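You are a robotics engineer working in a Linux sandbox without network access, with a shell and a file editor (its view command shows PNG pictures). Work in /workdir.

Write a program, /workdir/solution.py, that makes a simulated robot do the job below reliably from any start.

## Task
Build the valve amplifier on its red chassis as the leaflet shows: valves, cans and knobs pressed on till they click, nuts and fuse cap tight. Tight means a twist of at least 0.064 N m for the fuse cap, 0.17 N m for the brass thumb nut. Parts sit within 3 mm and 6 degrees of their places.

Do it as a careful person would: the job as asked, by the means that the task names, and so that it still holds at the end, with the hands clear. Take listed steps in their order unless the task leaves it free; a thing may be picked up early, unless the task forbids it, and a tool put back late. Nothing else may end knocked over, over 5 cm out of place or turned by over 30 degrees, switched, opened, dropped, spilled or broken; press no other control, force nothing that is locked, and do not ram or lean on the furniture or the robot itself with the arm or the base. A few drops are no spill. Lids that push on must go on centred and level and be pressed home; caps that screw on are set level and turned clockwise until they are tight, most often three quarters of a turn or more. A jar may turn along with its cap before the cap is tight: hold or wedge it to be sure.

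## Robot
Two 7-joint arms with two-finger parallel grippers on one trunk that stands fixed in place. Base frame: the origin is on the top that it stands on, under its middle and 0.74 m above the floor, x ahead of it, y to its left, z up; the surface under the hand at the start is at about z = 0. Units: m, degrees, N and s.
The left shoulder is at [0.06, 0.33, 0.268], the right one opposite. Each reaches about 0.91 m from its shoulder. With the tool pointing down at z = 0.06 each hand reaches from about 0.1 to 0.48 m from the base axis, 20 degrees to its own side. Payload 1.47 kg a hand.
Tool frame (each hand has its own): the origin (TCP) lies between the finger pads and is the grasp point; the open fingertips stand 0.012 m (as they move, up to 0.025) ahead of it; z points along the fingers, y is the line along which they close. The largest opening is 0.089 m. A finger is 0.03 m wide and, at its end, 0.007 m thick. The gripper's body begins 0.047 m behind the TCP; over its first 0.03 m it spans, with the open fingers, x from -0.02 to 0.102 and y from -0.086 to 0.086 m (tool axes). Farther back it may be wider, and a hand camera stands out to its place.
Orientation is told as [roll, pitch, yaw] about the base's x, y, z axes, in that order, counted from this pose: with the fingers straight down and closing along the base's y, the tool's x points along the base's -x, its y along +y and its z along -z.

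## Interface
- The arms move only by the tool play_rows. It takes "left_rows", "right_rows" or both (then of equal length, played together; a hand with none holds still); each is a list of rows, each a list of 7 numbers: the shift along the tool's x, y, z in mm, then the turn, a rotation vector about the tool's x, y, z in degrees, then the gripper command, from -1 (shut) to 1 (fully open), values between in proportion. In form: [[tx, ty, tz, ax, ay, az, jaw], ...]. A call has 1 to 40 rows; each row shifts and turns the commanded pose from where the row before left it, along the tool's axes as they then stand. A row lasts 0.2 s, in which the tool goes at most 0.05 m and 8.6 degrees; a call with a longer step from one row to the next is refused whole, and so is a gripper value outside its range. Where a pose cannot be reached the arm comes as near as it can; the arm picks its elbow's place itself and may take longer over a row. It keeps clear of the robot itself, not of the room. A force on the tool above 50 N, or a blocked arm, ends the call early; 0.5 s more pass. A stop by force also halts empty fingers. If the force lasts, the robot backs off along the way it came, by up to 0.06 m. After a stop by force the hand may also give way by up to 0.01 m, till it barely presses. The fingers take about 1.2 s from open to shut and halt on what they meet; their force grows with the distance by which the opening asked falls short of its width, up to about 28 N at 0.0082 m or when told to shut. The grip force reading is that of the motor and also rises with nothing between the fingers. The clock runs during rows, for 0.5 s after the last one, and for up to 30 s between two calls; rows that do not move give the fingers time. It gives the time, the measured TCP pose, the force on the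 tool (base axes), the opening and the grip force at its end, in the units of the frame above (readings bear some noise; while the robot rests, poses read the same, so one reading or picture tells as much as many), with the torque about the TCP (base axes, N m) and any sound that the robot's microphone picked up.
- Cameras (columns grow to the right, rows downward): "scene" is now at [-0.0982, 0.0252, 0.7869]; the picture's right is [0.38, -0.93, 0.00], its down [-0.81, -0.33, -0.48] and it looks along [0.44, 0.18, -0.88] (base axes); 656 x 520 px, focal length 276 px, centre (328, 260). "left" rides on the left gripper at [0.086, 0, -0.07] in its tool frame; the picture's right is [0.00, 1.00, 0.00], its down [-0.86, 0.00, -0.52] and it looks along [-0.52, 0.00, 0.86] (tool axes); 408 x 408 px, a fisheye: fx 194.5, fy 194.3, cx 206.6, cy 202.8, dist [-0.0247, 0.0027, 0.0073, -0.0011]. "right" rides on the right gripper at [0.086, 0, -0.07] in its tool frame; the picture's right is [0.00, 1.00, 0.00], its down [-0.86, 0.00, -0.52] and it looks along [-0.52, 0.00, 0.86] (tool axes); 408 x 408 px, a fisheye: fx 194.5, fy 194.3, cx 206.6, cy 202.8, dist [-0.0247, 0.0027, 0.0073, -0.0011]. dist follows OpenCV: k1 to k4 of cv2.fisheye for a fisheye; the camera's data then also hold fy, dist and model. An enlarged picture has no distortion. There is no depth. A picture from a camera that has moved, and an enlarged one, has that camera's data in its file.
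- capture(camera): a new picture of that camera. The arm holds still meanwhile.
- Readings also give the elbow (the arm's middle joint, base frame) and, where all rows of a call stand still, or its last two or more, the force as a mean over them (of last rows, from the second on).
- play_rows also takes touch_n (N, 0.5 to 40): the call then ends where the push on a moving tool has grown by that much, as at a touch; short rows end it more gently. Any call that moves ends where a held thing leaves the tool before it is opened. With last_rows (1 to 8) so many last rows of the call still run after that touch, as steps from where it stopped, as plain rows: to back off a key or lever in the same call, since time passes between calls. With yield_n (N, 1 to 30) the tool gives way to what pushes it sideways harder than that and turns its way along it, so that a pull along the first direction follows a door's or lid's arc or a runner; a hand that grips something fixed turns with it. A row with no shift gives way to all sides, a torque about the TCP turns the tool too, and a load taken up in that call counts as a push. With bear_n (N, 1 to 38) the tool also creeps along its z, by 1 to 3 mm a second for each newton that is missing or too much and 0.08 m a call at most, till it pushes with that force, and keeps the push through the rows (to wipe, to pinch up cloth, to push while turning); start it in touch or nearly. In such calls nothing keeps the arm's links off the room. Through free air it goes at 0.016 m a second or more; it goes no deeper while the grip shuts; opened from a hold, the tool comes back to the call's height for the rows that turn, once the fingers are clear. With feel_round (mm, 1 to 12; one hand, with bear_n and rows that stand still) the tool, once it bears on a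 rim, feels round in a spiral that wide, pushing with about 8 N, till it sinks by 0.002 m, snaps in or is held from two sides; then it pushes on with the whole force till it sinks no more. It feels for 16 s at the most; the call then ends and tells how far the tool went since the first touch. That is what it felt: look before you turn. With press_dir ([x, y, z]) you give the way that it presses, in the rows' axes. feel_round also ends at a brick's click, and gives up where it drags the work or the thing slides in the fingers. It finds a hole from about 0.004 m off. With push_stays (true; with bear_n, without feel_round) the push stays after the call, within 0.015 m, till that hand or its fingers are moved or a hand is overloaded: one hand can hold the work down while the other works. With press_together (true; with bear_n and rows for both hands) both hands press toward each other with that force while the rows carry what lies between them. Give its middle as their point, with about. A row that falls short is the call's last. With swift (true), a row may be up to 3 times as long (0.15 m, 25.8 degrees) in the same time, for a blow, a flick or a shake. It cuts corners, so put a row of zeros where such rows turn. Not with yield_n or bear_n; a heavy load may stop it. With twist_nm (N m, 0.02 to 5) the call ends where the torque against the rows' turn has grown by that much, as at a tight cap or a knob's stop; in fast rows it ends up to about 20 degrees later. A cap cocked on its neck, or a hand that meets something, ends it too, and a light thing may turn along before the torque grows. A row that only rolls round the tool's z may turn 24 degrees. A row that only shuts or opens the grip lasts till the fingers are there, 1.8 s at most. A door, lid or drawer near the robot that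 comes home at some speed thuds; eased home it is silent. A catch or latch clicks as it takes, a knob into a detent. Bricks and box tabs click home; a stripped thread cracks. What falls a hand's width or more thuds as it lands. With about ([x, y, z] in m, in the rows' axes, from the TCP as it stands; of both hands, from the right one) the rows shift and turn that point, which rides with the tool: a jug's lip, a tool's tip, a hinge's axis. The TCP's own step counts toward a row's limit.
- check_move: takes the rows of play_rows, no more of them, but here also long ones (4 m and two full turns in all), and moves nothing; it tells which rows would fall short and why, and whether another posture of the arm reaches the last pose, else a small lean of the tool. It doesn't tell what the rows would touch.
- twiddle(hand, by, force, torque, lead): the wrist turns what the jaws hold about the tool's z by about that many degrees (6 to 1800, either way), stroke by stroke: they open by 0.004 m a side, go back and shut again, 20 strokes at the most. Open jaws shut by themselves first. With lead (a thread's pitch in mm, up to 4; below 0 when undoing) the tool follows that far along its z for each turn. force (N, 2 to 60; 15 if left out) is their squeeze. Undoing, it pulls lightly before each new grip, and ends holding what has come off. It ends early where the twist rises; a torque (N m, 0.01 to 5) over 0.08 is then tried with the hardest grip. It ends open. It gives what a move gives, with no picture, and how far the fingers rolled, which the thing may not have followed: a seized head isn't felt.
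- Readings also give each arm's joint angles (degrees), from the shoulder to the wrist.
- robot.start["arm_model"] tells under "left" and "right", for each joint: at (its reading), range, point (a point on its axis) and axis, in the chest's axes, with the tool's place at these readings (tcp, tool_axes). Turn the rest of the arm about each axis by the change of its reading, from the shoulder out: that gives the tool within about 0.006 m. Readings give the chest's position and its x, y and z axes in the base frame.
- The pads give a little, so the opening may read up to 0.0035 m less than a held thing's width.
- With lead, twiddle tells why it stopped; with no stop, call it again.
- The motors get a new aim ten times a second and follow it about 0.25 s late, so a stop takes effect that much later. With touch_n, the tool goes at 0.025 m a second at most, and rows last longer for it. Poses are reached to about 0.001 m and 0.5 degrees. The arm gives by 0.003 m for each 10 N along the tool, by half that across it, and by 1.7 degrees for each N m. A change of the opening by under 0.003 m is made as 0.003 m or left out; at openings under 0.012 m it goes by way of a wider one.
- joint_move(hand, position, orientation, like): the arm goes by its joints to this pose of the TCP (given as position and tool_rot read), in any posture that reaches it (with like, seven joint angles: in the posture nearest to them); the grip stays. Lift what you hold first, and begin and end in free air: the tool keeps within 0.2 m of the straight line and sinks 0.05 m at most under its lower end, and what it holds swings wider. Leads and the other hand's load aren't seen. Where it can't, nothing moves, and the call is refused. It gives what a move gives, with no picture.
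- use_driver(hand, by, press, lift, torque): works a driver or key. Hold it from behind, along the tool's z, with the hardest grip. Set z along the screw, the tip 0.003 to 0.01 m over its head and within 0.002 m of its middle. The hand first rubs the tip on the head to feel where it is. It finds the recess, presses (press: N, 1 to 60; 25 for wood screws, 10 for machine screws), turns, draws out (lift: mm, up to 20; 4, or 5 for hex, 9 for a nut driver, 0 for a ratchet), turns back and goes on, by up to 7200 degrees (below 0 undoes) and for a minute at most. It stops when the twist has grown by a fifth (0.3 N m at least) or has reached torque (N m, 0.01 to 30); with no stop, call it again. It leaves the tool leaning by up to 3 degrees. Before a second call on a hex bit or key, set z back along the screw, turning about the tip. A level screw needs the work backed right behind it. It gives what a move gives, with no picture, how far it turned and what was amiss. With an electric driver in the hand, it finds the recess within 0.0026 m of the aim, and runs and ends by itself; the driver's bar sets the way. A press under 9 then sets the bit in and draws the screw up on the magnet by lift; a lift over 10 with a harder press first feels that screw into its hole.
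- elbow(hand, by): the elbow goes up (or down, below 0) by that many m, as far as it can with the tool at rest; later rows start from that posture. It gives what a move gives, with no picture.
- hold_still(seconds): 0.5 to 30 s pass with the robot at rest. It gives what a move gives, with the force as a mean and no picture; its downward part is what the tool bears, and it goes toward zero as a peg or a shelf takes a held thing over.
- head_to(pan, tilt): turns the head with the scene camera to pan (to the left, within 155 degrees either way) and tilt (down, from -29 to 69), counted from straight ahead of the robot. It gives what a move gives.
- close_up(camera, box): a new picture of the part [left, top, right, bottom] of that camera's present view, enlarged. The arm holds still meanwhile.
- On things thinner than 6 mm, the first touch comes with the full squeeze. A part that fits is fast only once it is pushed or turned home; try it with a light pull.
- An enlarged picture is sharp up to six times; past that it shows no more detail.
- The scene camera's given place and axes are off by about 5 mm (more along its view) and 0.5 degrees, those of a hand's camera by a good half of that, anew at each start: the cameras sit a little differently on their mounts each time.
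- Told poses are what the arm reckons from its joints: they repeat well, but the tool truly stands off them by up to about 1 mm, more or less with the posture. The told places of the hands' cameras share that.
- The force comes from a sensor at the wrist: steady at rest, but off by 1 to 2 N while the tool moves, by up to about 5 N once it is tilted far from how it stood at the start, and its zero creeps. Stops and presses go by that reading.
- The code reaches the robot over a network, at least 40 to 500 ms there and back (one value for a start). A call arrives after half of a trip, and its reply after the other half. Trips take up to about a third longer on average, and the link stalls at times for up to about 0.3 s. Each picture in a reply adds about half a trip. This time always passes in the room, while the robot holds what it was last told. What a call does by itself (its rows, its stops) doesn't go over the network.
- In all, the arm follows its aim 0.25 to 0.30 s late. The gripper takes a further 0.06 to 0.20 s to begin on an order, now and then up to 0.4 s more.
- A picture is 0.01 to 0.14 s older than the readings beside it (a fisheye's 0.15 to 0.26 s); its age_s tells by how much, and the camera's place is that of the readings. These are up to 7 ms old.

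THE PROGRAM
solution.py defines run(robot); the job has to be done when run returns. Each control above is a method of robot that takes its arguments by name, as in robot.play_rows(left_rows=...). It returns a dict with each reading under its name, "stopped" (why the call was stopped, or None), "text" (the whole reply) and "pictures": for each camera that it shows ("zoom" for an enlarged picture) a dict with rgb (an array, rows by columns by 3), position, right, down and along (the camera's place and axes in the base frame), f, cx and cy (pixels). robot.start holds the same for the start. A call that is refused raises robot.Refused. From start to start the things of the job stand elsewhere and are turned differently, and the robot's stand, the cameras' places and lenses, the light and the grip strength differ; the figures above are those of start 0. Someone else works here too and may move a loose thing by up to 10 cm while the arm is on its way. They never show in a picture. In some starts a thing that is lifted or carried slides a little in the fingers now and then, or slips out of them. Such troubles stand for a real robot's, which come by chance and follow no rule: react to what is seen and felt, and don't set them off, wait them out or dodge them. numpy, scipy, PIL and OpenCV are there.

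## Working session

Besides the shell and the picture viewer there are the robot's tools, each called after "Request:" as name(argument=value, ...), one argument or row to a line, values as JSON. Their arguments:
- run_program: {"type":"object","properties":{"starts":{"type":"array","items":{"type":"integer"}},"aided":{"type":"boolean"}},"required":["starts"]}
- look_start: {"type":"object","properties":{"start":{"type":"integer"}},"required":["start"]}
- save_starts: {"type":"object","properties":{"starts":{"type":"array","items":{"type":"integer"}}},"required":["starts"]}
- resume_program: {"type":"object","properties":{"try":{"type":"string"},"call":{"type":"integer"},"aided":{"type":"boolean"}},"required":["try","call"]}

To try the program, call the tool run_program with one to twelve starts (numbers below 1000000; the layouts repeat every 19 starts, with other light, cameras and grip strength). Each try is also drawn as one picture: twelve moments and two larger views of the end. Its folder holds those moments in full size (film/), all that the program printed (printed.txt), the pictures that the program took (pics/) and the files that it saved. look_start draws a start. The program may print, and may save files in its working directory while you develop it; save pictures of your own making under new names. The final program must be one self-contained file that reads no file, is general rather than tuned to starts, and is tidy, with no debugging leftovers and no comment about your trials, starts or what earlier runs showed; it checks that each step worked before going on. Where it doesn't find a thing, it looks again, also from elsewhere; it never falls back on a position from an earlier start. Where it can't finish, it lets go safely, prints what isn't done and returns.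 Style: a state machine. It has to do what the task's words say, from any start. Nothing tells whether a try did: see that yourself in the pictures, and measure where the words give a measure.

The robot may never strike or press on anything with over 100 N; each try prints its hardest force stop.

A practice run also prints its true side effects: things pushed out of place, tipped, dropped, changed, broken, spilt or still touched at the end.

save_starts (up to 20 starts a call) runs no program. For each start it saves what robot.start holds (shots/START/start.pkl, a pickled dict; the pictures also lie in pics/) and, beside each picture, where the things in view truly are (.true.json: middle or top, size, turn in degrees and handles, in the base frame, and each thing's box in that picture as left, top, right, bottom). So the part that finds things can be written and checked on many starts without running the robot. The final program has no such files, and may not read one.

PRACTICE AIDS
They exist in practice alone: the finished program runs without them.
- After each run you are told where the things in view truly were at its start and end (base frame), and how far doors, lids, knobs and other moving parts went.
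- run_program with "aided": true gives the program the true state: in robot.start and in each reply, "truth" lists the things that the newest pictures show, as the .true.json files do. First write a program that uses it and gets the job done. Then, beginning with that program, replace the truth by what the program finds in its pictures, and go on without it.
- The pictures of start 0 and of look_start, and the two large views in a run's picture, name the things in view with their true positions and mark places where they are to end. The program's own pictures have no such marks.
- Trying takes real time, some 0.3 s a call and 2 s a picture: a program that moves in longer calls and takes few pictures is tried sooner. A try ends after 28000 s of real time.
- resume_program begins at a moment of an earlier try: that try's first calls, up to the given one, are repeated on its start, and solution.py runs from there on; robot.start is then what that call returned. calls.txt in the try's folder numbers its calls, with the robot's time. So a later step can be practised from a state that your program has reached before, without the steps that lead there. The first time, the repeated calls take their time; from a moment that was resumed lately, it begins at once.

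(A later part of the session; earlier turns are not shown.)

```bash
cd /workdir && ls -la . dev dev/src runs | head -120
```

```text
.:
total 68
drwxr-xr-x  7 agent agent  4096 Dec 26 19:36 .
drwxr-xr-x 22 root  root   4096 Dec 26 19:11 ..
drwxr-xr-x  3 agent agent  4096 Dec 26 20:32 dev
drwxr-xr-x  2 agent agent  4096 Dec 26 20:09 pics
drwxr-xr-x 44 agent agent  4096 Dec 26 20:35 runs
drwxr-xr-x 24 agent agent  4096 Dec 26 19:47 shots
-rw-r--r--  1 agent agent 34407 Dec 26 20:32 solution.py
drwxr-xr-x  3 agent agent  4096 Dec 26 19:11 start0

dev:
total 104
drwxr-xr-x 3 agent agent 4096 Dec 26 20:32 .
drwxr-xr-x 7 agent agent 4096 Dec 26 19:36 ..
-rw-r--r-- 1 agent agent 5055 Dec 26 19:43 base.py
-rw-r--r-- 1 agent agent  569 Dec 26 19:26 e1.py
-rw-r--r-- 1 agent agent 1484 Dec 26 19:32 e2.py
-rw-r--r-- 1 agent agent 2035 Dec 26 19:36 e3.py
-rw-r--r-- 1 agent agent 4019 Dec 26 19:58 e4.py
-rw-r--r-- 1 agent agent 2595 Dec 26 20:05 e5.py
-rw-r--r-- 1 agent agent 2462 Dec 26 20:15 e6.py
-rw-r--r-- 1 agent agent  600 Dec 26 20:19 e7.py
-rw-r--r-- 1 agent agent  658 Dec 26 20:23 g2.py
-rw-r--r-- 1 agent agent 3259 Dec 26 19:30 geo1.py
-rw-r--r-- 1 agent agent 1271 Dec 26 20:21 gp.py
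-rw-r--r-- 1 agent agent 1207 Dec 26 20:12 k0.py
-rw-r--r-- 1 agent agent 1182 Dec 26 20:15 k1.py
-rw-r--r-- 1 agent agent 2674 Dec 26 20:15 kin.py
-rw-r--r-- 1 agent agent  159 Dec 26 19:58 log.sh
-rw-r--r-- 1 agent agent  613 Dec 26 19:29 mont.py
-rw-r--r-- 1 agent agent 1132 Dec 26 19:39 pic.py
drwxr-xr-x 2 agent agent 4096 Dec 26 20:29 src
-rw-r--r-- 1 agent agent  815 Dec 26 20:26 t1.py
-rw-r--r-- 1 agent agent  726 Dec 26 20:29 t2.py
-rw-r--r-- 1 agent agent 2258 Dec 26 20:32 t_survey.py
-rw-r--r-- 1 agent agent 1600 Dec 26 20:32 wrap.py
-rw-r--r-- 1 agent agent 3287 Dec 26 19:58 x.py

dev/src:
total 48
drwxr-xr-x 2 agent agent  4096 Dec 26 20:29 .
drwxr-xr-x 3 agent agent  4096 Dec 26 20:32 ..
-rw-r--r-- 1 agent agent  4125 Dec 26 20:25 00_head.py
-rw-r--r-- 1 agent agent 11271 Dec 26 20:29 10_robot.py
-rw-r--r-- 1 agent agent  6835 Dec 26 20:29 20_chassis.py
-rw-r--r-- 1 agent agent  8318 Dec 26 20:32 50_motion.py

runs:
total 176
drwxr-xr-x 44 agent agent 4096 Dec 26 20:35 .
drwxr-xr-x  7 agent agent 4096 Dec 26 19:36 ..
drwxr-xr-x  4 agent agent 4096 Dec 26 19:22 002_start0
drwxr-xr-x  4 agent agent 4096 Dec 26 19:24 003_start0
drwxr-xr-x  4 agent agent 4096 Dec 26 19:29 004_start5
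drwxr-xr-x  4 agent agent 4096 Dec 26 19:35 005_start5
drwxr-xr-x  4 agent agent 4096 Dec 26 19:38 006_start0
drwxr-xr-x  4 agent agent 4096 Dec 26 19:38 006_start10
drwxr-xr-x  4 agent agent 4096 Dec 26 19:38 006_start2
drwxr-xr-x  4 agent agent 4096 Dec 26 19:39 006_start3
drwxr-xr-x  4 agent agent 4096 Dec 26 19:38 006_start5
drwxr-xr-x  4 agent agent 4096 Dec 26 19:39 006_start8
drwxr-xr-x  4 agent agent 4096 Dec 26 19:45 007_start5
drwxr-xr-x  4 agent agent 4096 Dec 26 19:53 009_start24
drwxr-xr-x  4 agent agent 4096 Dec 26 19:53 009_start43
drwxr-xr-x  4 agent agent 4096 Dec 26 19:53 009_start5
drwxr-xr-x  4 agent agent 4096 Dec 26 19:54 009_start62
drwxr-xr-x  4 agent agent 4096 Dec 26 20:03 010_start24
drwxr-xr-x  4 agent agent 4096 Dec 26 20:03 010_start43
drwxr-xr-x  4 agent agent 4096 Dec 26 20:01 010_start5
drwxr-xr-x  4 agent agent 4096 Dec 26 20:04 010_start62
drwxr-xr-x  4 agent agent 4096 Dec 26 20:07 011_start24
drwxr-xr-x  4 agent agent 4096 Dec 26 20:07 011_start43
drwxr-xr-x  4 agent agent 4096 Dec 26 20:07 011_start5
drwxr-xr-x  4 agent agent 4096 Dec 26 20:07 011_start62
drwxr-xr-x  4 agent agent 4096 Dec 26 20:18 012_start24
drwxr-xr-x  4 agent agent 4096 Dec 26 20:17 012_start43
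drwxr-xr-x  4 agent agent 4096 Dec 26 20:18 012_start5
drwxr-xr-x  4 agent agent 4096 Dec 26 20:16 012_start62
drwxr-xr-x  4 agent agent 4096 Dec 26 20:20 013_start5
drwxr-xr-x  4 agent agent 4096 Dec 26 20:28 014_start100
drwxr-xr-x  4 agent agent 4096 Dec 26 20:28 014_start101
drwxr-xr-x  4 agent agent 4096 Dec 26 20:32 015_start100
drwxr-xr-x  4 agent agent 4096 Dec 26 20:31 015_start101
drwxr-xr-x  4 agent agent 4096 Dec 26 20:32 015_start102
drwxr-xr-x  4 agent agent 4096 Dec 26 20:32 015_start103
drwxr-xr-x  4 agent agent 4096 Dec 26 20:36 016_start101
drwxr-xr-x  4 agent agent 4096 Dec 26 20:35 016_start104
drwxr-xr-x  4 agent agent 4096 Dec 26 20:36 016_start105
drwxr-xr-x  4 agent agent 4096 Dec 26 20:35 016_start106
drwxr-xr-x  4 agent agent 4096 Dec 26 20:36 016_start107
drwxr-xr-x  4 agent agent 4096 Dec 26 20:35 016_start108
drwxr-xr-x  4 agent agent 4096 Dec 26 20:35 016_start109
drwxr-xr-x  4 agent agent 4096 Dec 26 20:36 016_start110
```

```bash
cd /workdir && cat dev/src/00_head.py dev/src/10_robot.py
```

```text
"""Builds the valve amplifier in the order of its leaflet.

The hand cameras find the chassis and the loose parts. Each part is picked up, passed to the other
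hand if it does not stand upright, felt into its place and pressed or screwed home.
Lengths are in metres, except in the tables marked mm; angles are in degrees.
"""
import itertools
from dataclasses import dataclass, field, replace

import cv2
import numpy as np
from scipy.ndimage import map_coordinates
from scipy.optimize import least_squares
from scipy.spatial.transform import Rotation

MM = 1e-3
UP = np.array([0.0, 0.0, 1.0])
OTHER = {"left": "right", "right": "left"}


class Setback(Exception):
    """A step did not work out, and the state machine has to recover."""


# ---------------------------------------------------------------------------------------------- geometry

def unit(v):
    v = np.asarray(v, float)
    return v / np.maximum(np.linalg.norm(v, axis=-1, keepdims=True), 1e-12)


def rotation(vector):
    return Rotation.from_rotvec(vector, degrees=True).as_matrix()


def rotation_vector(R):
    return Rotation.from_matrix(R).as_rotvec(degrees=True)


def heading(angle):
    angle = np.radians(angle)
    return np.stack([np.cos(angle), np.sin(angle), np.zeros_like(angle)], -1)


def bearing(v):
    return np.degrees(np.arctan2(v[..., 1], v[..., 0]))


def wrap(angle):
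    return (angle + 180) % 360 - 180


def angle_between(a, b):
    return np.degrees(np.arccos(np.clip(np.sum(a * b, -1), -1, 1)))


def frame(z, x=None):
    """Axes with the given z, and with x as near as can be to the given one (by default a level one)."""
    z = unit(z)
    x = np.cross(UP, z) + [1e-6, 0, 0] if x is None else np.asarray(x, float)
    x = unit(x - np.sum(x * z, -1, keepdims=True) * z)
    return np.stack(np.broadcast_arrays(x, np.cross(z, x), z), -1)


def grid(*axes):
    """All combinations of the given values, one column for each."""
    return [a.ravel() for a in np.meshgrid(*axes, indexing="ij")]


@dataclass
class Solid:
    """A box, or a cylinder along its own z."""
    centre: np.ndarray
    axes: np.ndarray
    half: np.ndarray
    round: bool = False

    def distance(self, points):
        over = np.abs((points - self.centre) @ self.axes)
        if self.round:
            over = np.stack([np.hypot(over[..., 0], over[..., 1]), over[..., 2]], -1) - self.half[1:]
        else:
            over = over - self.half
        return np.linalg.norm(np.maximum(over, 0), axis=-1) + np.minimum(over.max(-1), 0)

    def surface(self, step):
        """Points on its skin, about a step apart."""
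        x, y, z = (np.linspace(-h, h, int(2 * h / step) + 2) for h in self.half)
        if self.round:
            angle, z = grid(np.linspace(0, 360, max(8, int(6.3 * self.half[0] / step)), endpoint=False), z)
            local = self.half[0] * heading(angle) + z[:, None] * UP
        else:
            local = np.stack(grid(x, y, z), 1)
            local = local[np.isclose(np.abs(local), self.half).any(1)]
        return local @ self.axes.T + self.centre


def box(centre, size, yaw=0.0):
    return Solid(np.array(centre, float), rotation(yaw * UP), np.array(size) / 2)


def rod(start, end, radius):
    start, end = np.array(start, float), np.array(end, float)
    half = np.array([radius, radius, np.linalg.norm(end - start) / 2])
    return Solid((start + end) / 2, frame(end - start), half, True)


def gaps(points, solids, limit):
    """For each row of points its least distance from the solids, up to the limit."""
    least = np.full(len(points), limit)
    low, high = points.min(1), points.max(1)
    for solid in solids:
        reach = np.abs(solid.axes) @ solid.half + limit
        rows = np.flatnonzero(((low < solid.centre + reach) & (high > solid.centre - reach)).all(1))
        if len(rows):
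            some = points[rows]
            row, column = np.nonzero(some[..., 2] < solid.centre[2] + reach[2])
            some = some[row, column]
            near = (np.abs(some - solid.centre) < reach).all(1)
            np.minimum.at(least, rows[row[near]], solid.distance(some[near]))
    return least


# ---------------------------------------------------------------------------------------------- the robot

FULL_OPENING = 0.0887
PAD_WIDTH, PAD_LENGTH = 0.030, 0.037
PARK = {"left": (45, 0.40, 0.28), "right": (-20, 0.36, 0.28)}   # bearing and distance from the shoulder, height


def tip_depth(opening):
    """How far the fingertips stand ahead of the TCP; the fingers swing on 55 mm links."""
    return np.sqrt(0.055 ** 2 - (opening / 2 - 0.009) ** 2) - 0.0299


def pointing_down(camera_bearing):
    return frame(-UP, heading(camera_bearing))


def finger_points(opening):
    """The skin of both fingers and their links, in tool axes."""
    inner, tip = opening / 2 / MM, tip_depth(opening) / MM
    pieces = [box([0, inner + 3.5, tip - 18.5], [30, 7, 37]).surface(5),
              box([0, inner + 10, tip - 25], [15, 6, 32]).surface(7),
              box([0, inner + 11, tip - 52], [30, 14, 30]).surface(10)]
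    elbow = min(inner + 52, 86)
    for a, b in (((inner + 15, tip - 40), (elbow, tip - 66)), ((elbow, tip - 68), (50, tip - 92))):
        pieces += [np.linspace([x, *a], [x, *b], 10) for x in (-8, 0, 8)]
    finger = np.vstack(pieces) * MM
    return np.vstack([finger, finger * [1, -1, 1]])


def body_points():
    """The skin of the gripper's body, its camera and the wrist, in tool axes."""
    pieces = []
    for z in np.arange(-46, -151, -8):
        share = (-46 - z) / 104
        ring = heading(np.arange(0, 360, 10.0))
        ring = np.sign(ring) * np.abs(ring) ** (0.6 + 0.3 * share)
        pieces.append(ring * [26 + 11 * share, 51 - 7 * share ** 3, 0] + z * UP)
    pieces += [pieces[0] * [scale, scale, 1] for scale in (0.35, 0.7)]
    pieces += [rod([0, 0, -160], [0, 0, -285], 40).surface(16),
               box([-45, 0, -101], [26, 36, 38]).surface(9),
               Solid(np.array([89.0, 0, -82]), rotation([0, -31, 0]), np.array([14.0, 14, 12])).surface(8),
               rod([33, 0, -120], [80, 0, -90], 6).surface(9)]
    return np.vstack(pieces) * MM


BODY_POINTS = body_points()


def hand_points(opening):
    return np.vstack([finger_points(opening), BODY_POINTS])


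def placed(points, p, R):
    """Points given in tool axes, as they stand at each of the poses."""
    return (points @ np.swapaxes(R, -1, -2) + p[..., None, :]).astype(np.float32)


class Arm:
    """Kinematics of one arm, from the robot's own description of it."""

    def __init__(self, model, chest, chest_axes):
        chest_axes = np.array(chest_axes)
        self.at = np.array(model["at"])
        self.low, self.high = np.array(model["range"]).T
        self.points = np.array(model["point"]) @ chest_axes + chest
        self.axes = unit(np.array(model["axis"]) @ chest_axes)
        self.tcp = np.array(model["tcp"]) @ chest_axes + chest
        tool = np.array(model["tool_axes"]) @ chest_axes
        self.tool = frame(tool[2], tool[0])
        self.shoulder = self.points[1]
        self.foot = self.shoulder * [1, 1, 0]

    def forward(self, q):
        """For rows of joint angles: the tool's position and axes, and each joint's point and axis."""
        turn, shift = np.tile(np.eye(3), (len(q), 1, 1)), np.zeros((len(q), 3))
        points, axes = [], []
        for j in range(7):
            points.append(turn @ self.points[j] + shift)
            axes.append(turn @ self.axes[j])
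            turn = turn @ rotation(self.axes[j] * (q[:, j, None] - self.at[j]))
            shift = points[-1] - turn @ self.points[j]
        return turn @ self.tcp + shift, turn @ self.tool, np.stack(points, 1), np.stack(axes, 1)

    def solve(self, p, R):
        """For rows of poses: the elbow-up joint angles, and their ease (degrees left to the nearest limit)."""
        wrist = p - 0.27 * R[:, :, 2] - self.shoulder
        span = np.linalg.norm(wrist, axis=1)
        q = np.zeros((len(p), 7))
        q[:, 0] = np.sign(self.axes[0, 2]) * bearing(wrist)
        q[:, 1] = np.interp(span, [0.2, 0.45, 0.68], [-45, 0, 50])
        q[:, 3] = np.interp(span, [0.2, 0.45, 0.68], [160, 110, 35])
        q[:, 5] = 180 - q[:, 3] - q[:, 1]
        roll = np.einsum("ni,nij->nj", R[:, :, 0], self.forward(q)[1])
        q[:, 6] = bearing(roll) * np.sign(self.axes[6] @ self.tool[:, 2])
        free = [0, 1, 3, 4, 5, 6]
        for _ in range(16):
            at, turn, points, axes = self.forward(q)
            miss = np.c_[p - at, 0.2 * np.radians(rotation_vector(R @ np.swapaxes(turn, 1, 2)))]
            J = np.concatenate([np.cross(axes, at[:, None] - points), 0.2 * axes], 2)[:, free]
            step = np.degrees(np.linalg.solve(J @ np.swapaxes(J, 1, 2) + 1e-4 * np.eye(6), J @ miss[..., None]))
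            q[:, free] += step[..., 0] / np.maximum(1, np.abs(step).max(1) / 25)
        q[:, 6] = wrap(q[:, 6])
        low = np.maximum(self.low, [-110, -100, -90, 25, -140, 5, -160])
        high = np.minimum(self.high, [110, 100, 90, 180, 140, 170, 160])
        ease = np.minimum(q - low, high - q).min(1)
        return q, np.where(np.linalg.norm(miss, axis=1) < 0.0005, ease, -180)

    def column(self):
        return rod(self.foot, self.shoulder + 0.06 * UP, 0.072)

    def links(self, q):
        """The moving links at these joint angles, with the berth that the controller gives them."""
        tcp, _, points, axes = (a[0] for a in self.forward(np.array([q])))
        housing = rod(self.shoulder, self.shoulder + 0.135 * np.sign(self.axes[0, 2]) * axes[1], 0.066)
        return [housing] + [rod(a, b, 0.07) for a, b in itertools.pairwise([*points[[1, 3, 4, 6]], tcp])]


class Rig:
    """The robot's controls, told in poses of the base frame. All moves start from the measured pose."""

    def __init__(self, robot):
        self.robot = robot
        self.reading = start = robot.start
        self.arms = {hand: Arm(start["arm_model"][hand], start["chest position"], start["chest axes"])
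                     for hand in OTHER}
        self.jaws = {hand: self.opening(hand) for hand in OTHER}
        self.cameras = {hand: Camera(start["pictures"][hand], *self.pose(hand)) for hand in OTHER}

    def pose(self, hand):
        turn = Rotation.from_euler("xyz", self.reading[hand + "_tool_rot"], degrees=True).as_matrix()
        return np.array(self.reading[hand + "_position"]), turn * [-1, 1, -1]

    def opening(self, hand):
        return self.reading[hand + "_grip_width"]

    def force(self, hand):
        return np.array(self.reading[hand + "_ft_force"])

    def torque(self, hand):
        return np.array(self.reading[hand + "_wrist_torque"])

    def joints(self, hand):
        return np.array(self.reading[hand + "_joint angles"])

    def told(self, words):
        return words in self.reading["text"]

    def call(self, name, **arguments):
        try:
            reply = getattr(self.robot, name)(**arguments)
        except self.robot.Refused as refusal:
            raise Setback(f"{name} was refused: {refusal}") from refusal
        if "left_position" in reply:
            self.reading = reply
        return reply

    def row(self, hand, shift=(0, 0, 0), turn=(0, 0, 0)):
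        jaw = np.clip(2 * self.jaws[hand] / FULL_OPENING - 1, -1, 1)
        return [float(v) for v in (*np.divide(shift, MM), *turn, jaw)]

    def rows(self, hand, poses):
        return [self.row(hand, (p1 - p0) @ R0, rotation_vector(R0.T @ R1))
                for (p0, R0), (p1, R1) in itertools.pairwise([self.pose(hand), *poses])]

    def play(self, rows, **options):
        """Plays each hand's rows together; tells why they were stopped, if they were."""
        count = max(map(len, rows.values()))
        rows = {hand: some + [self.row(hand)] * (count - len(some)) for hand, some in rows.items()}
        for first in range(0, count, 40):
            self.call("play_rows", **{hand + "_rows": some[first:first + 40] for hand, some in rows.items()}, **options)
            if self.reading["stopped"]:
                break
        return self.reading["stopped"]

    def follow(self, paths, **options):
        return self.play({hand: self.rows(hand, poses) for hand, poses in paths.items()}, **options)

    def reaches(self, paths):
        """Asks the controller whether the hands can go through these poses without meeting the robot."""
        count = max(map(len, paths.values()))
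        keep = np.unique(np.linspace(count - 1, 0, min(count, 40)).round().astype(int))
        rows = {hand + "_rows": self.rows(hand, [poses[min(i, len(poses) - 1)] for i in keep])
                for hand, poses in paths.items()}
        return "fall short" not in self.call("check_move", **rows)["text"]

    def move(self, hand, p, R=None, step=0.03, **options):
        """Goes in a straight line; tells why it was stopped, if it was."""
        start = self.pose(hand)
        return self.follow({hand: line(start, (p, start[1] if R is None else R), step, 8)}, **options)

    def shift(self, hand, by, **options):
        return self.move(hand, self.pose(hand)[0] + by, **options)

    def grip(self, hand, opening):
        self.jaws[hand] = opening
        self.play({hand: [self.row(hand)]})
        return self.opening(hand)

    def photograph(self, hand, points):
        """An enlarged picture that takes in the points."""
        camera = self.cameras[hand]
        return self.call("close_up", camera=hand, box=camera.box_round(points, *self.pose(hand)))["pictures"]["zoom"]


def line(start, end, step, turn):
    """Poses from one to another in steps of at most the given length and angle."""
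    (p0, R0), (p1, R1) = start, end
    vector = rotation_vector(R1 @ R0.T)
    count = int(max(np.linalg.norm(p1 - p0) / step, np.linalg.norm(vector) / turn)) + 1
    return [(p0 + (p1 - p0) * k / count, rotation(vector * k / count) @ R0) for k in range(1, count + 1)]


class Camera:
    """A hand camera: its fisheye lens, its told place on the tool, and the error found in that place."""

    def __init__(self, picture, p, R):
        self.lens = np.array([[picture["f"], 0, picture["cx"]], [0, picture["fy"], picture["cy"]], [0, 0, 1]])
        self.distortion = np.array(picture["dist"], float)
        self.size = picture["rgb"].shape[0]
        self.place = (picture["position"] - p) @ R
        self.axes = R.T @ picture_axes(picture)
        self.error = np.zeros(6)

    def box_round(self, points, p, R):
        rays = ((points - p) @ R - self.place) @ self.axes
        rays[:, 2] = np.maximum(rays[:, 2], 0.01)
        pixels = cv2.fisheye.projectPoints(rays[None], np.zeros(3), np.zeros(3), self.lens, self.distortion)[0][0]
        pixels = np.clip(pixels, 0, self.size)
        half = max(np.ptp(pixels, axis=0).max(), self.size / 6) / 2
        middle = np.clip((pixels.min(0) + pixels.max(0)) / 2, half, self.size - half)
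        return [float(v) for v in np.clip([*(middle - half), *(middle + half)], 0, self.size)]


def picture_axes(picture):
    return frame(picture["along"], picture["right"])


def true_place(picture, error):
    axes = picture_axes(picture)
    return picture["position"] + axes @ error[:3], axes @ rotation(error[3:])


def project(picture, error, points):
    eye, axes = true_place(picture, error)
    rays = (points - eye) @ axes
    return picture["f"] * rays[..., :2] / np.maximum(rays[..., 2:], 1e-3) + [picture["cx"] - 0.5, picture["cy"] - 0.5]
```

```bash
cd /workdir && cat dev/src/20_chassis.py dev/src/50_motion.py
```

```text
# ---------------------------------------------------------------------------------------------- the chassis

# mm, in the chassis's own axes: x along the row of sockets, y toward the transformers, z up from the bench
DECK = 45
DIALS = [(-100, -57), (-45, -57), (10, -57)]
POSTS = [(-118, -5), (118, -5)]
CHASSIS_SOLIDS = [("box", 0, 0, 0, DECK, 270, 170), ("box", -87, 55, DECK, 99, 72, 46), ("box", 87, 55, DECK, 99, 72, 46),
                  *[("rod", x, y, DECK, 135, 6) for x, y in POSTS], *[("rod", x, y, 135, 153, 3) for x, y in POSTS],
                  *[("rod", x, y, DECK, 60, 3) for x, y in DIALS], ("rod", 90, -58, DECK, 58, 7),
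                  ("rod", 0, 55, DECK, 56, 16), ("rod", 25, -5, DECK, 56, 17), ("rod", 78, -5, DECK, 56, 17),
                  ("rod", -80, -5, DECK, 56, 12), ("rod", -35, -5, DECK, 56, 12)]


@dataclass
class Chassis:
    x: float
    y: float
    yaw: float

    def at(self, local):
        """Base-frame places of points given in the chassis's mm."""
        return np.asarray(local, float) * MM @ rotation(self.yaw * UP).T + [self.x, self.y, 0]

    def solids(self):
        return [box(self.at([x, y, (low + high) / 2]), np.array([*size, high - low]) * MM, self.yaw) if shape == "box"
                else rod(self.at([x, y, low]), self.at([x, y, high]), size[0] * MM)
                for shape, x, y, low, high, *size in CHASSIS_SOLIDS]

    def dial_strip(self):
        return self.at([[x, y, DECK] for x in (-135, 45) for y in (-92, -22)])


def lattice(xs, ys, z):
    return np.stack(np.broadcast_arrays(xs[:, None], ys[None, :], z), -1).astype(float)


def resample(picture, error, points):
    """The picture's colours at a lattice of points, and how many pixels inside its frame each of them lies."""
    pixels = project(picture, error, points).astype(np.float32)
    inside = np.minimum(pixels, picture["rgb"].shape[0] - 1 - pixels).min(-1)
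    colours = cv2.remap(picture["rgb"].astype(np.float32), pixels, None, cv2.INTER_CUBIC, borderMode=cv2.BORDER_REPLICATE)
    return np.maximum(colours, 0), inside


def blurred(image, sigma):
    return cv2.GaussianBlur(image.astype(np.float32), (0, 0), sigma)


def disc(radius):
    return cv2.getStructuringElement(cv2.MORPH_ELLIPSE, (2 * radius + 1, 2 * radius + 1))


def blobs(mask, closing, opening):
    """The connected patches of a mask as arrays of (row, column), largest first."""
    mask = cv2.morphologyEx(mask.astype(np.uint8), cv2.MORPH_OPEN, disc(opening))
    count, labels = cv2.connectedComponents(cv2.morphologyEx(mask, cv2.MORPH_CLOSE, disc(closing)))
    return sorted((np.argwhere(labels == k) for k in range(1, count)), key=len, reverse=True)


def rough_chassis(picture, error):
    """The two ways in which the chassis could stand to fill the big red patch in a wide picture."""
    points = lattice(np.arange(0.0, 0.6, 0.002), np.arange(-0.2, 0.65, 0.002), (DECK - 5) * MM)
    colours, inside = resample(picture, error, points)
    red, green, blue = np.log(blurred(colours, 1) + 4).transpose(2, 0, 1)
    for patch in blobs((inside > 0) & (red - green > 0.22) & (red - 2 * green + blue > 0.1), 4, 2):
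        (x, y), (length, width), yaw = cv2.minAreaRect(points[tuple(patch.T)][:, :2].astype(np.float32))
        if length < width:
            length, width, yaw = width, length, yaw + 90
        if 0.24 < length < 0.32 and 0.13 < width < 0.22:
            return [Chassis(x, y, yaw), Chassis(x, y, yaw + 180)]
    return []


def dial_pattern(step):
    """A filter for the eleven ticks that are printed round each knob's shaft."""
    span = np.arange(-72, 73) * step
    points = lattice(span, span, 0)[..., None, :]
    along, across = heading(90 + 28.0 * np.arange(-5, 6)), heading(28.0 * np.arange(-5, 6))
    ticks = np.exp(-((np.sum(points * along, -1) - 14.4) / 1.4) ** 4 - (np.sum(points * across, -1) / 0.5) ** 2).sum(-1)
    band = np.abs(np.linalg.norm(points[..., 0, :], axis=-1) - 14.4) < 2.6
    return ((ticks / ticks.sum() - band / band.sum())).astype(np.float32)


DIAL_STEP = 0.25
DIAL_PATTERN = dial_pattern(DIAL_STEP)


def find_dials(picture, error, chassis, turns=(0,)):
    """The dials that show within 2 cm of where they are expected: {number: pixel}."""
    xs, ys = np.arange(-140, 50, DIAL_STEP), np.arange(-97, -17, DIAL_STEP)
    rows = [round((x - xs[0]) / DIAL_STEP) for x, _ in DIALS]
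    best, found = 0, {}
    for turn in turns:
        points = replace(chassis, yaw=chassis.yaw + turn).at(lattice(xs, ys, DECK))
        colours, inside = resample(picture, error, points)
        light = np.log(blurred(colours[..., 1], 0.8) + 8)
        lines = np.tanh(cv2.morphologyEx(light, cv2.MORPH_TOPHAT, disc(4)) / 0.3) * (inside > 0)
        match = cv2.filter2D(lines.astype(np.float32), -1, DIAL_PATTERN, borderType=cv2.BORDER_CONSTANT)
        windows = [match[row - 90:row + 91] for row in rows]
        joint = sum(cv2.dilate(window, disc(4)) for window in windows)
        if joint.max() <= best:
            continue
        best, found = joint.max(), {}
        i, j = np.clip(np.unravel_index(joint.argmax(), joint.shape), 12, np.array(joint.shape) - 13)
        for number, window in enumerate(windows):
            near = window[i - 10:i + 11, j - 10:j + 11]
            if near.max() > 0.15:
                weight = np.maximum(near - 0.7 * near.max(), 0)[..., None]
                row = rows[number] - 90 + i
                centre = (points[row - 10:row + 11, j - 10:j + 11] * weight).sum((0, 1)) / weight.sum()
                found[number] = project(picture, error, centre)
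    return found


def fit_chassis(chassis, sightings, cameras, calibrate):
    """The chassis pose that explains the sightings (hand, picture, dials), and the worst miss in metres.
    With calibrate, the errors in the hand cameras' places are solved for along with it."""
    hands = sorted({hand for hand, _, _ in sightings}) if calibrate else []
    spread = np.array([0.003] * 3 + [0.3] * 3)

    def errors_of(values):
        return {hand: camera.error for hand, camera in cameras.items()} | dict(zip(hands, values[3:].reshape(-1, 6) * spread))

    def misses(values):
        errors, guess = errors_of(values), Chassis(*values[:3])
        return np.concatenate([(project(picture, errors[hand], guess.at([*DIALS[number], DECK])) - pixel)
                               * picture["position"][2] / picture["f"]
                               for hand, picture, dials in sightings for number, pixel in dials.items()])

    start = np.r_[chassis.x, chassis.y, chassis.yaw, np.zeros(6 * len(hands))]
    values = least_squares(lambda v: np.r_[misses(v) / 0.0002, v[3:], (v[2] - chassis.yaw) / 5], start, x_scale="jac").x
    for hand, error in errors_of(values).items():
        cameras[hand].error = error
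    return Chassis(*values[:3]), np.abs(misses(values)).max()


# ---------------------------------------------------------------------------------------------- getting about

NO_POINTS = np.zeros((0, 3))


def stacked(poses):
    return np.array([p for p, _ in poses]), np.array([R for _, R in poses])


class Mover:
    """Takes the hands from place to place, clear of everything that is known to stand on the bench."""

    def __init__(self, rig, bench):
        self.rig, self.bench = rig, bench
        self.load = {hand: NO_POINTS for hand in OTHER}   # the skin of what each hand holds, in tool axes

    def park_pose(self, hand):
        direction, distance, height = PARK[hand]
        return self.rig.arms[hand].foot + distance * heading(direction) + height * UP, pointing_down(direction)

    def parked(self, hand):
        return np.linalg.norm(self.rig.pose(hand)[0] - self.park_pose(hand)[0]) < 0.02

    def robot_solids(self, parked=None):
        """The head's column, the arms' columns, and the links of the arm that is to be parked."""
        solids = [rod([0, 0, 0], [-0.03, 0, 0.7], 0.055), *(arm.column() for arm in self.rig.arms.values())]
        if parked:
            arm = self.rig.arms[parked]
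            q = self.rig.joints(parked) if self.parked(parked) else arm.solve(*stacked([self.park_pose(parked)]))[0][0]
            solids += arm.links(q)
        return solids

    def obstacles(self, hand, but=None):
        return self.bench.solids(but) + self.robot_solids(OTHER[hand])

    def skin(self, hand):
        return np.vstack([hand_points(self.rig.jaws[hand]), self.load[hand]])

    def sweep(self, hand, start, end):
        """Poses from one to another by way of evenly turning joints, which keeps within the joints' limits."""
        arm = self.rig.arms[hand]
        q, ease = arm.solve(*stacked([start, end]))
        if ease.min() < -20:
            return None
        for count in range(1, 80):
            share = np.linspace(0, 1, count + 1)
            p, R = arm.forward(q[0] + share[:, None] * (q[1] - q[0]))[:2]
            p[:, 2] = np.maximum(p[:, 2], np.interp(share, [0, 1], p[[0, -1], 2]))
            turns = np.linalg.norm(rotation_vector(R[1:] @ np.swapaxes(R[:-1], 1, 2)), axis=1)
            if np.linalg.norm(np.diff(p, axis=0), axis=1).max() < 0.075 and turns.max() < 20:
                return [*zip(p[1:-1], R[1:-1]), end]
        return None

    def raised(self, hand, pose, points, height):
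        """The pose lifted until all the points are above the height, and drawn in as far as reach demands."""
        p, R = pose
        arm = self.rig.arms[hand]
        lift = max(0.0, height - placed(points, p, R)[:, 2].min())
        options = p + lift * UP + np.linspace(0, lift, 8)[:, None] * unit((arm.foot - p) * [1, 1, 0])
        ease = arm.solve(options, np.tile(R, (8, 1, 1)))[1]
        return options[np.argmax(ease > 0)], R

    def route(self, hand, goal, first=(), then=()):
        """A clear way to the goal (up, across and down, as low as the things on the bench allow), or None.
        First and then give straight legs to go before and after it, which the caller answers for."""
        start = first[-1] if first else self.rig.pose(hand)
        points, solids = self.skin(hand), self.bench.solids() + self.robot_solids()
        at_ends = room(points, *stacked([start, goal]), solids).min() - 0.002
        for height in (0.07, 0.12, 0.175, 0.22, 0.29):
            high_start, high_goal = self.raised(hand, start, points, height), self.raised(hand, goal, points, height)
            across = self.sweep(hand, high_start, high_goal)
            if across is None:
                continue
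            level = [pose for a, b in itertools.pairwise([high_start, *across]) for pose in line(a, b, 0.02, 7)]
            upright = line(start, high_start, 0.015, 8) + line(high_goal, goal, 0.015, 8)
            if (room(points, *stacked(level), solids).min() >= (0.012 if height < 0.175 else min(0.012, at_ends))
                    and room(points, *stacked(upright), solids).min() >= min(0.003, at_ends)):
                up = legs(start, [high_start], 0.05) if high_start[0][2] > start[0][2] else []
                down = [high_goal] + line(high_goal, goal, 0.05, 8) if high_goal[0][2] > goal[0][2] else []
                return legs(self.rig.pose(hand), first) + up + across + down + [goal] + legs(goal, then)
        return None

    def drive(self, paths):
        stopped = self.rig.follow(paths, swift=True)
        for hand, path in paths.items():
            p, R = self.rig.pose(hand)
            if stopped or np.linalg.norm(p - path[-1][0]) > 0.008 or np.abs(R - path[-1][1]).max() > 0.06:
                raise Setback(f"the {hand} hand did not get there: {stopped or 'out of reach'}")

    def parking(self, hand):
        """The way to the parking place as {hand: path}; nothing if the hand is there already."""
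        if self.parked(hand):
            return {}
        path = self.route(hand, self.park_pose(hand))
        if path is None:
            raise Setback(f"no clear way to park the {hand} hand")
        return {hand: path}

    def go(self, hand, goal, first=(), then=(), later=()):
        """Takes a hand to its goal and the other one out of its way, if the arm can also do the later legs."""
        path = self.route(hand, goal, first, then)
        if path is None:
            return False
        whole, aside = {hand: path + legs(path[-1], later)}, self.parking(OTHER[hand])
        if aside and not self.rig.reaches(whole | aside):
            self.drive(aside)
            aside = {}
        if not aside and not self.rig.reaches(whole):
            return False
        self.drive({hand: path} | aside)
        return True

    def look_from(self, hand, target, direction, offset, height):
        """Points the hand down with its camera at about the offset (tool x, y) from the target."""
        arm, camera = self.rig.arms[hand], self.rig.cameras[hand]
        turn, dx, dy = grid(np.arange(-180, 180, 20.0), *[np.arange(-0.12, 0.121, 0.04)] * 2)
        R = pointing_down(direction + turn)
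        away = np.c_[offset[0] + dx, offset[1] + dy, np.full(len(dx), target[2] - height)]
        p = target + np.einsum("nij,nj->ni", R, away - camera.place)
        cost = np.abs(turn) / 60 + np.hypot(dx, dy) / 0.04 + shortfall(arm.solve(p, R)[1])
        cost[(angle_between(unit(-away), camera.axes[:, 2]) > 45) | (away[:, 0] > 0.7 * height)] = np.inf
        points, solids = self.skin(hand), self.obstacles(hand)
        options = best_of(cost, p, R, lambda rows: np.where(room(points, p[rows], R[rows], solids, 0.03) > 0.025, 0, np.inf))
        if not any(self.go(hand, (p[i], R[i])) for i, _ in itertools.islice(options, 12)):
            raise Setback("found nowhere to look from")


def room(points, p, R, solids, limit=0.015):
    """For each pose, how much room the bench top and the solids leave round the points (tool axes)."""
    points = placed(points, p, R)
    return np.minimum(gaps(points, solids, limit), points[..., 2].min(1))


def best_of(cost, p, R, extra_cost, patience=3000):
    """Yields (index, total cost) of poses, best first. The extra cost, slow to work out, is only asked for
    where it can matter. A caller who asks for more did not like the last pose, so its likes are put back."""
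    total, known = cost.astype(float), np.zeros(len(cost), bool)
    while len(total) and np.isfinite(total.min()):
        best = total.argmin()
        if known[best]:
            yield best, total[best]
            total += 0.7 * ((np.linalg.norm(p - p[best], axis=1) < 0.05) & (np.abs(R - R[best]).max((1, 2)) < 0.3))
            total[best] = np.inf
        elif known.sum() > patience:
            total[~known] = np.inf
        else:
            rows = np.argsort(np.where(known, np.inf, total))[:60]
            rows = rows[~known[rows] & np.isfinite(total[rows])]
            total[rows] += extra_cost(rows)
            known[rows] = True


def legs(start, poses, step=0.03):
    """Straight, unhurried legs through the poses, with a halt at the end of each."""
    return [pose for a, b in itertools.pairwise([start, *poses]) for pose in line(a, b, step, 8) + [b]]


def shortfall(ease):
    """The cost of working near the limits of the joints."""
    return np.where(ease < 1, np.inf, np.maximum(0, 1 - ease / 12) ** 2)
```

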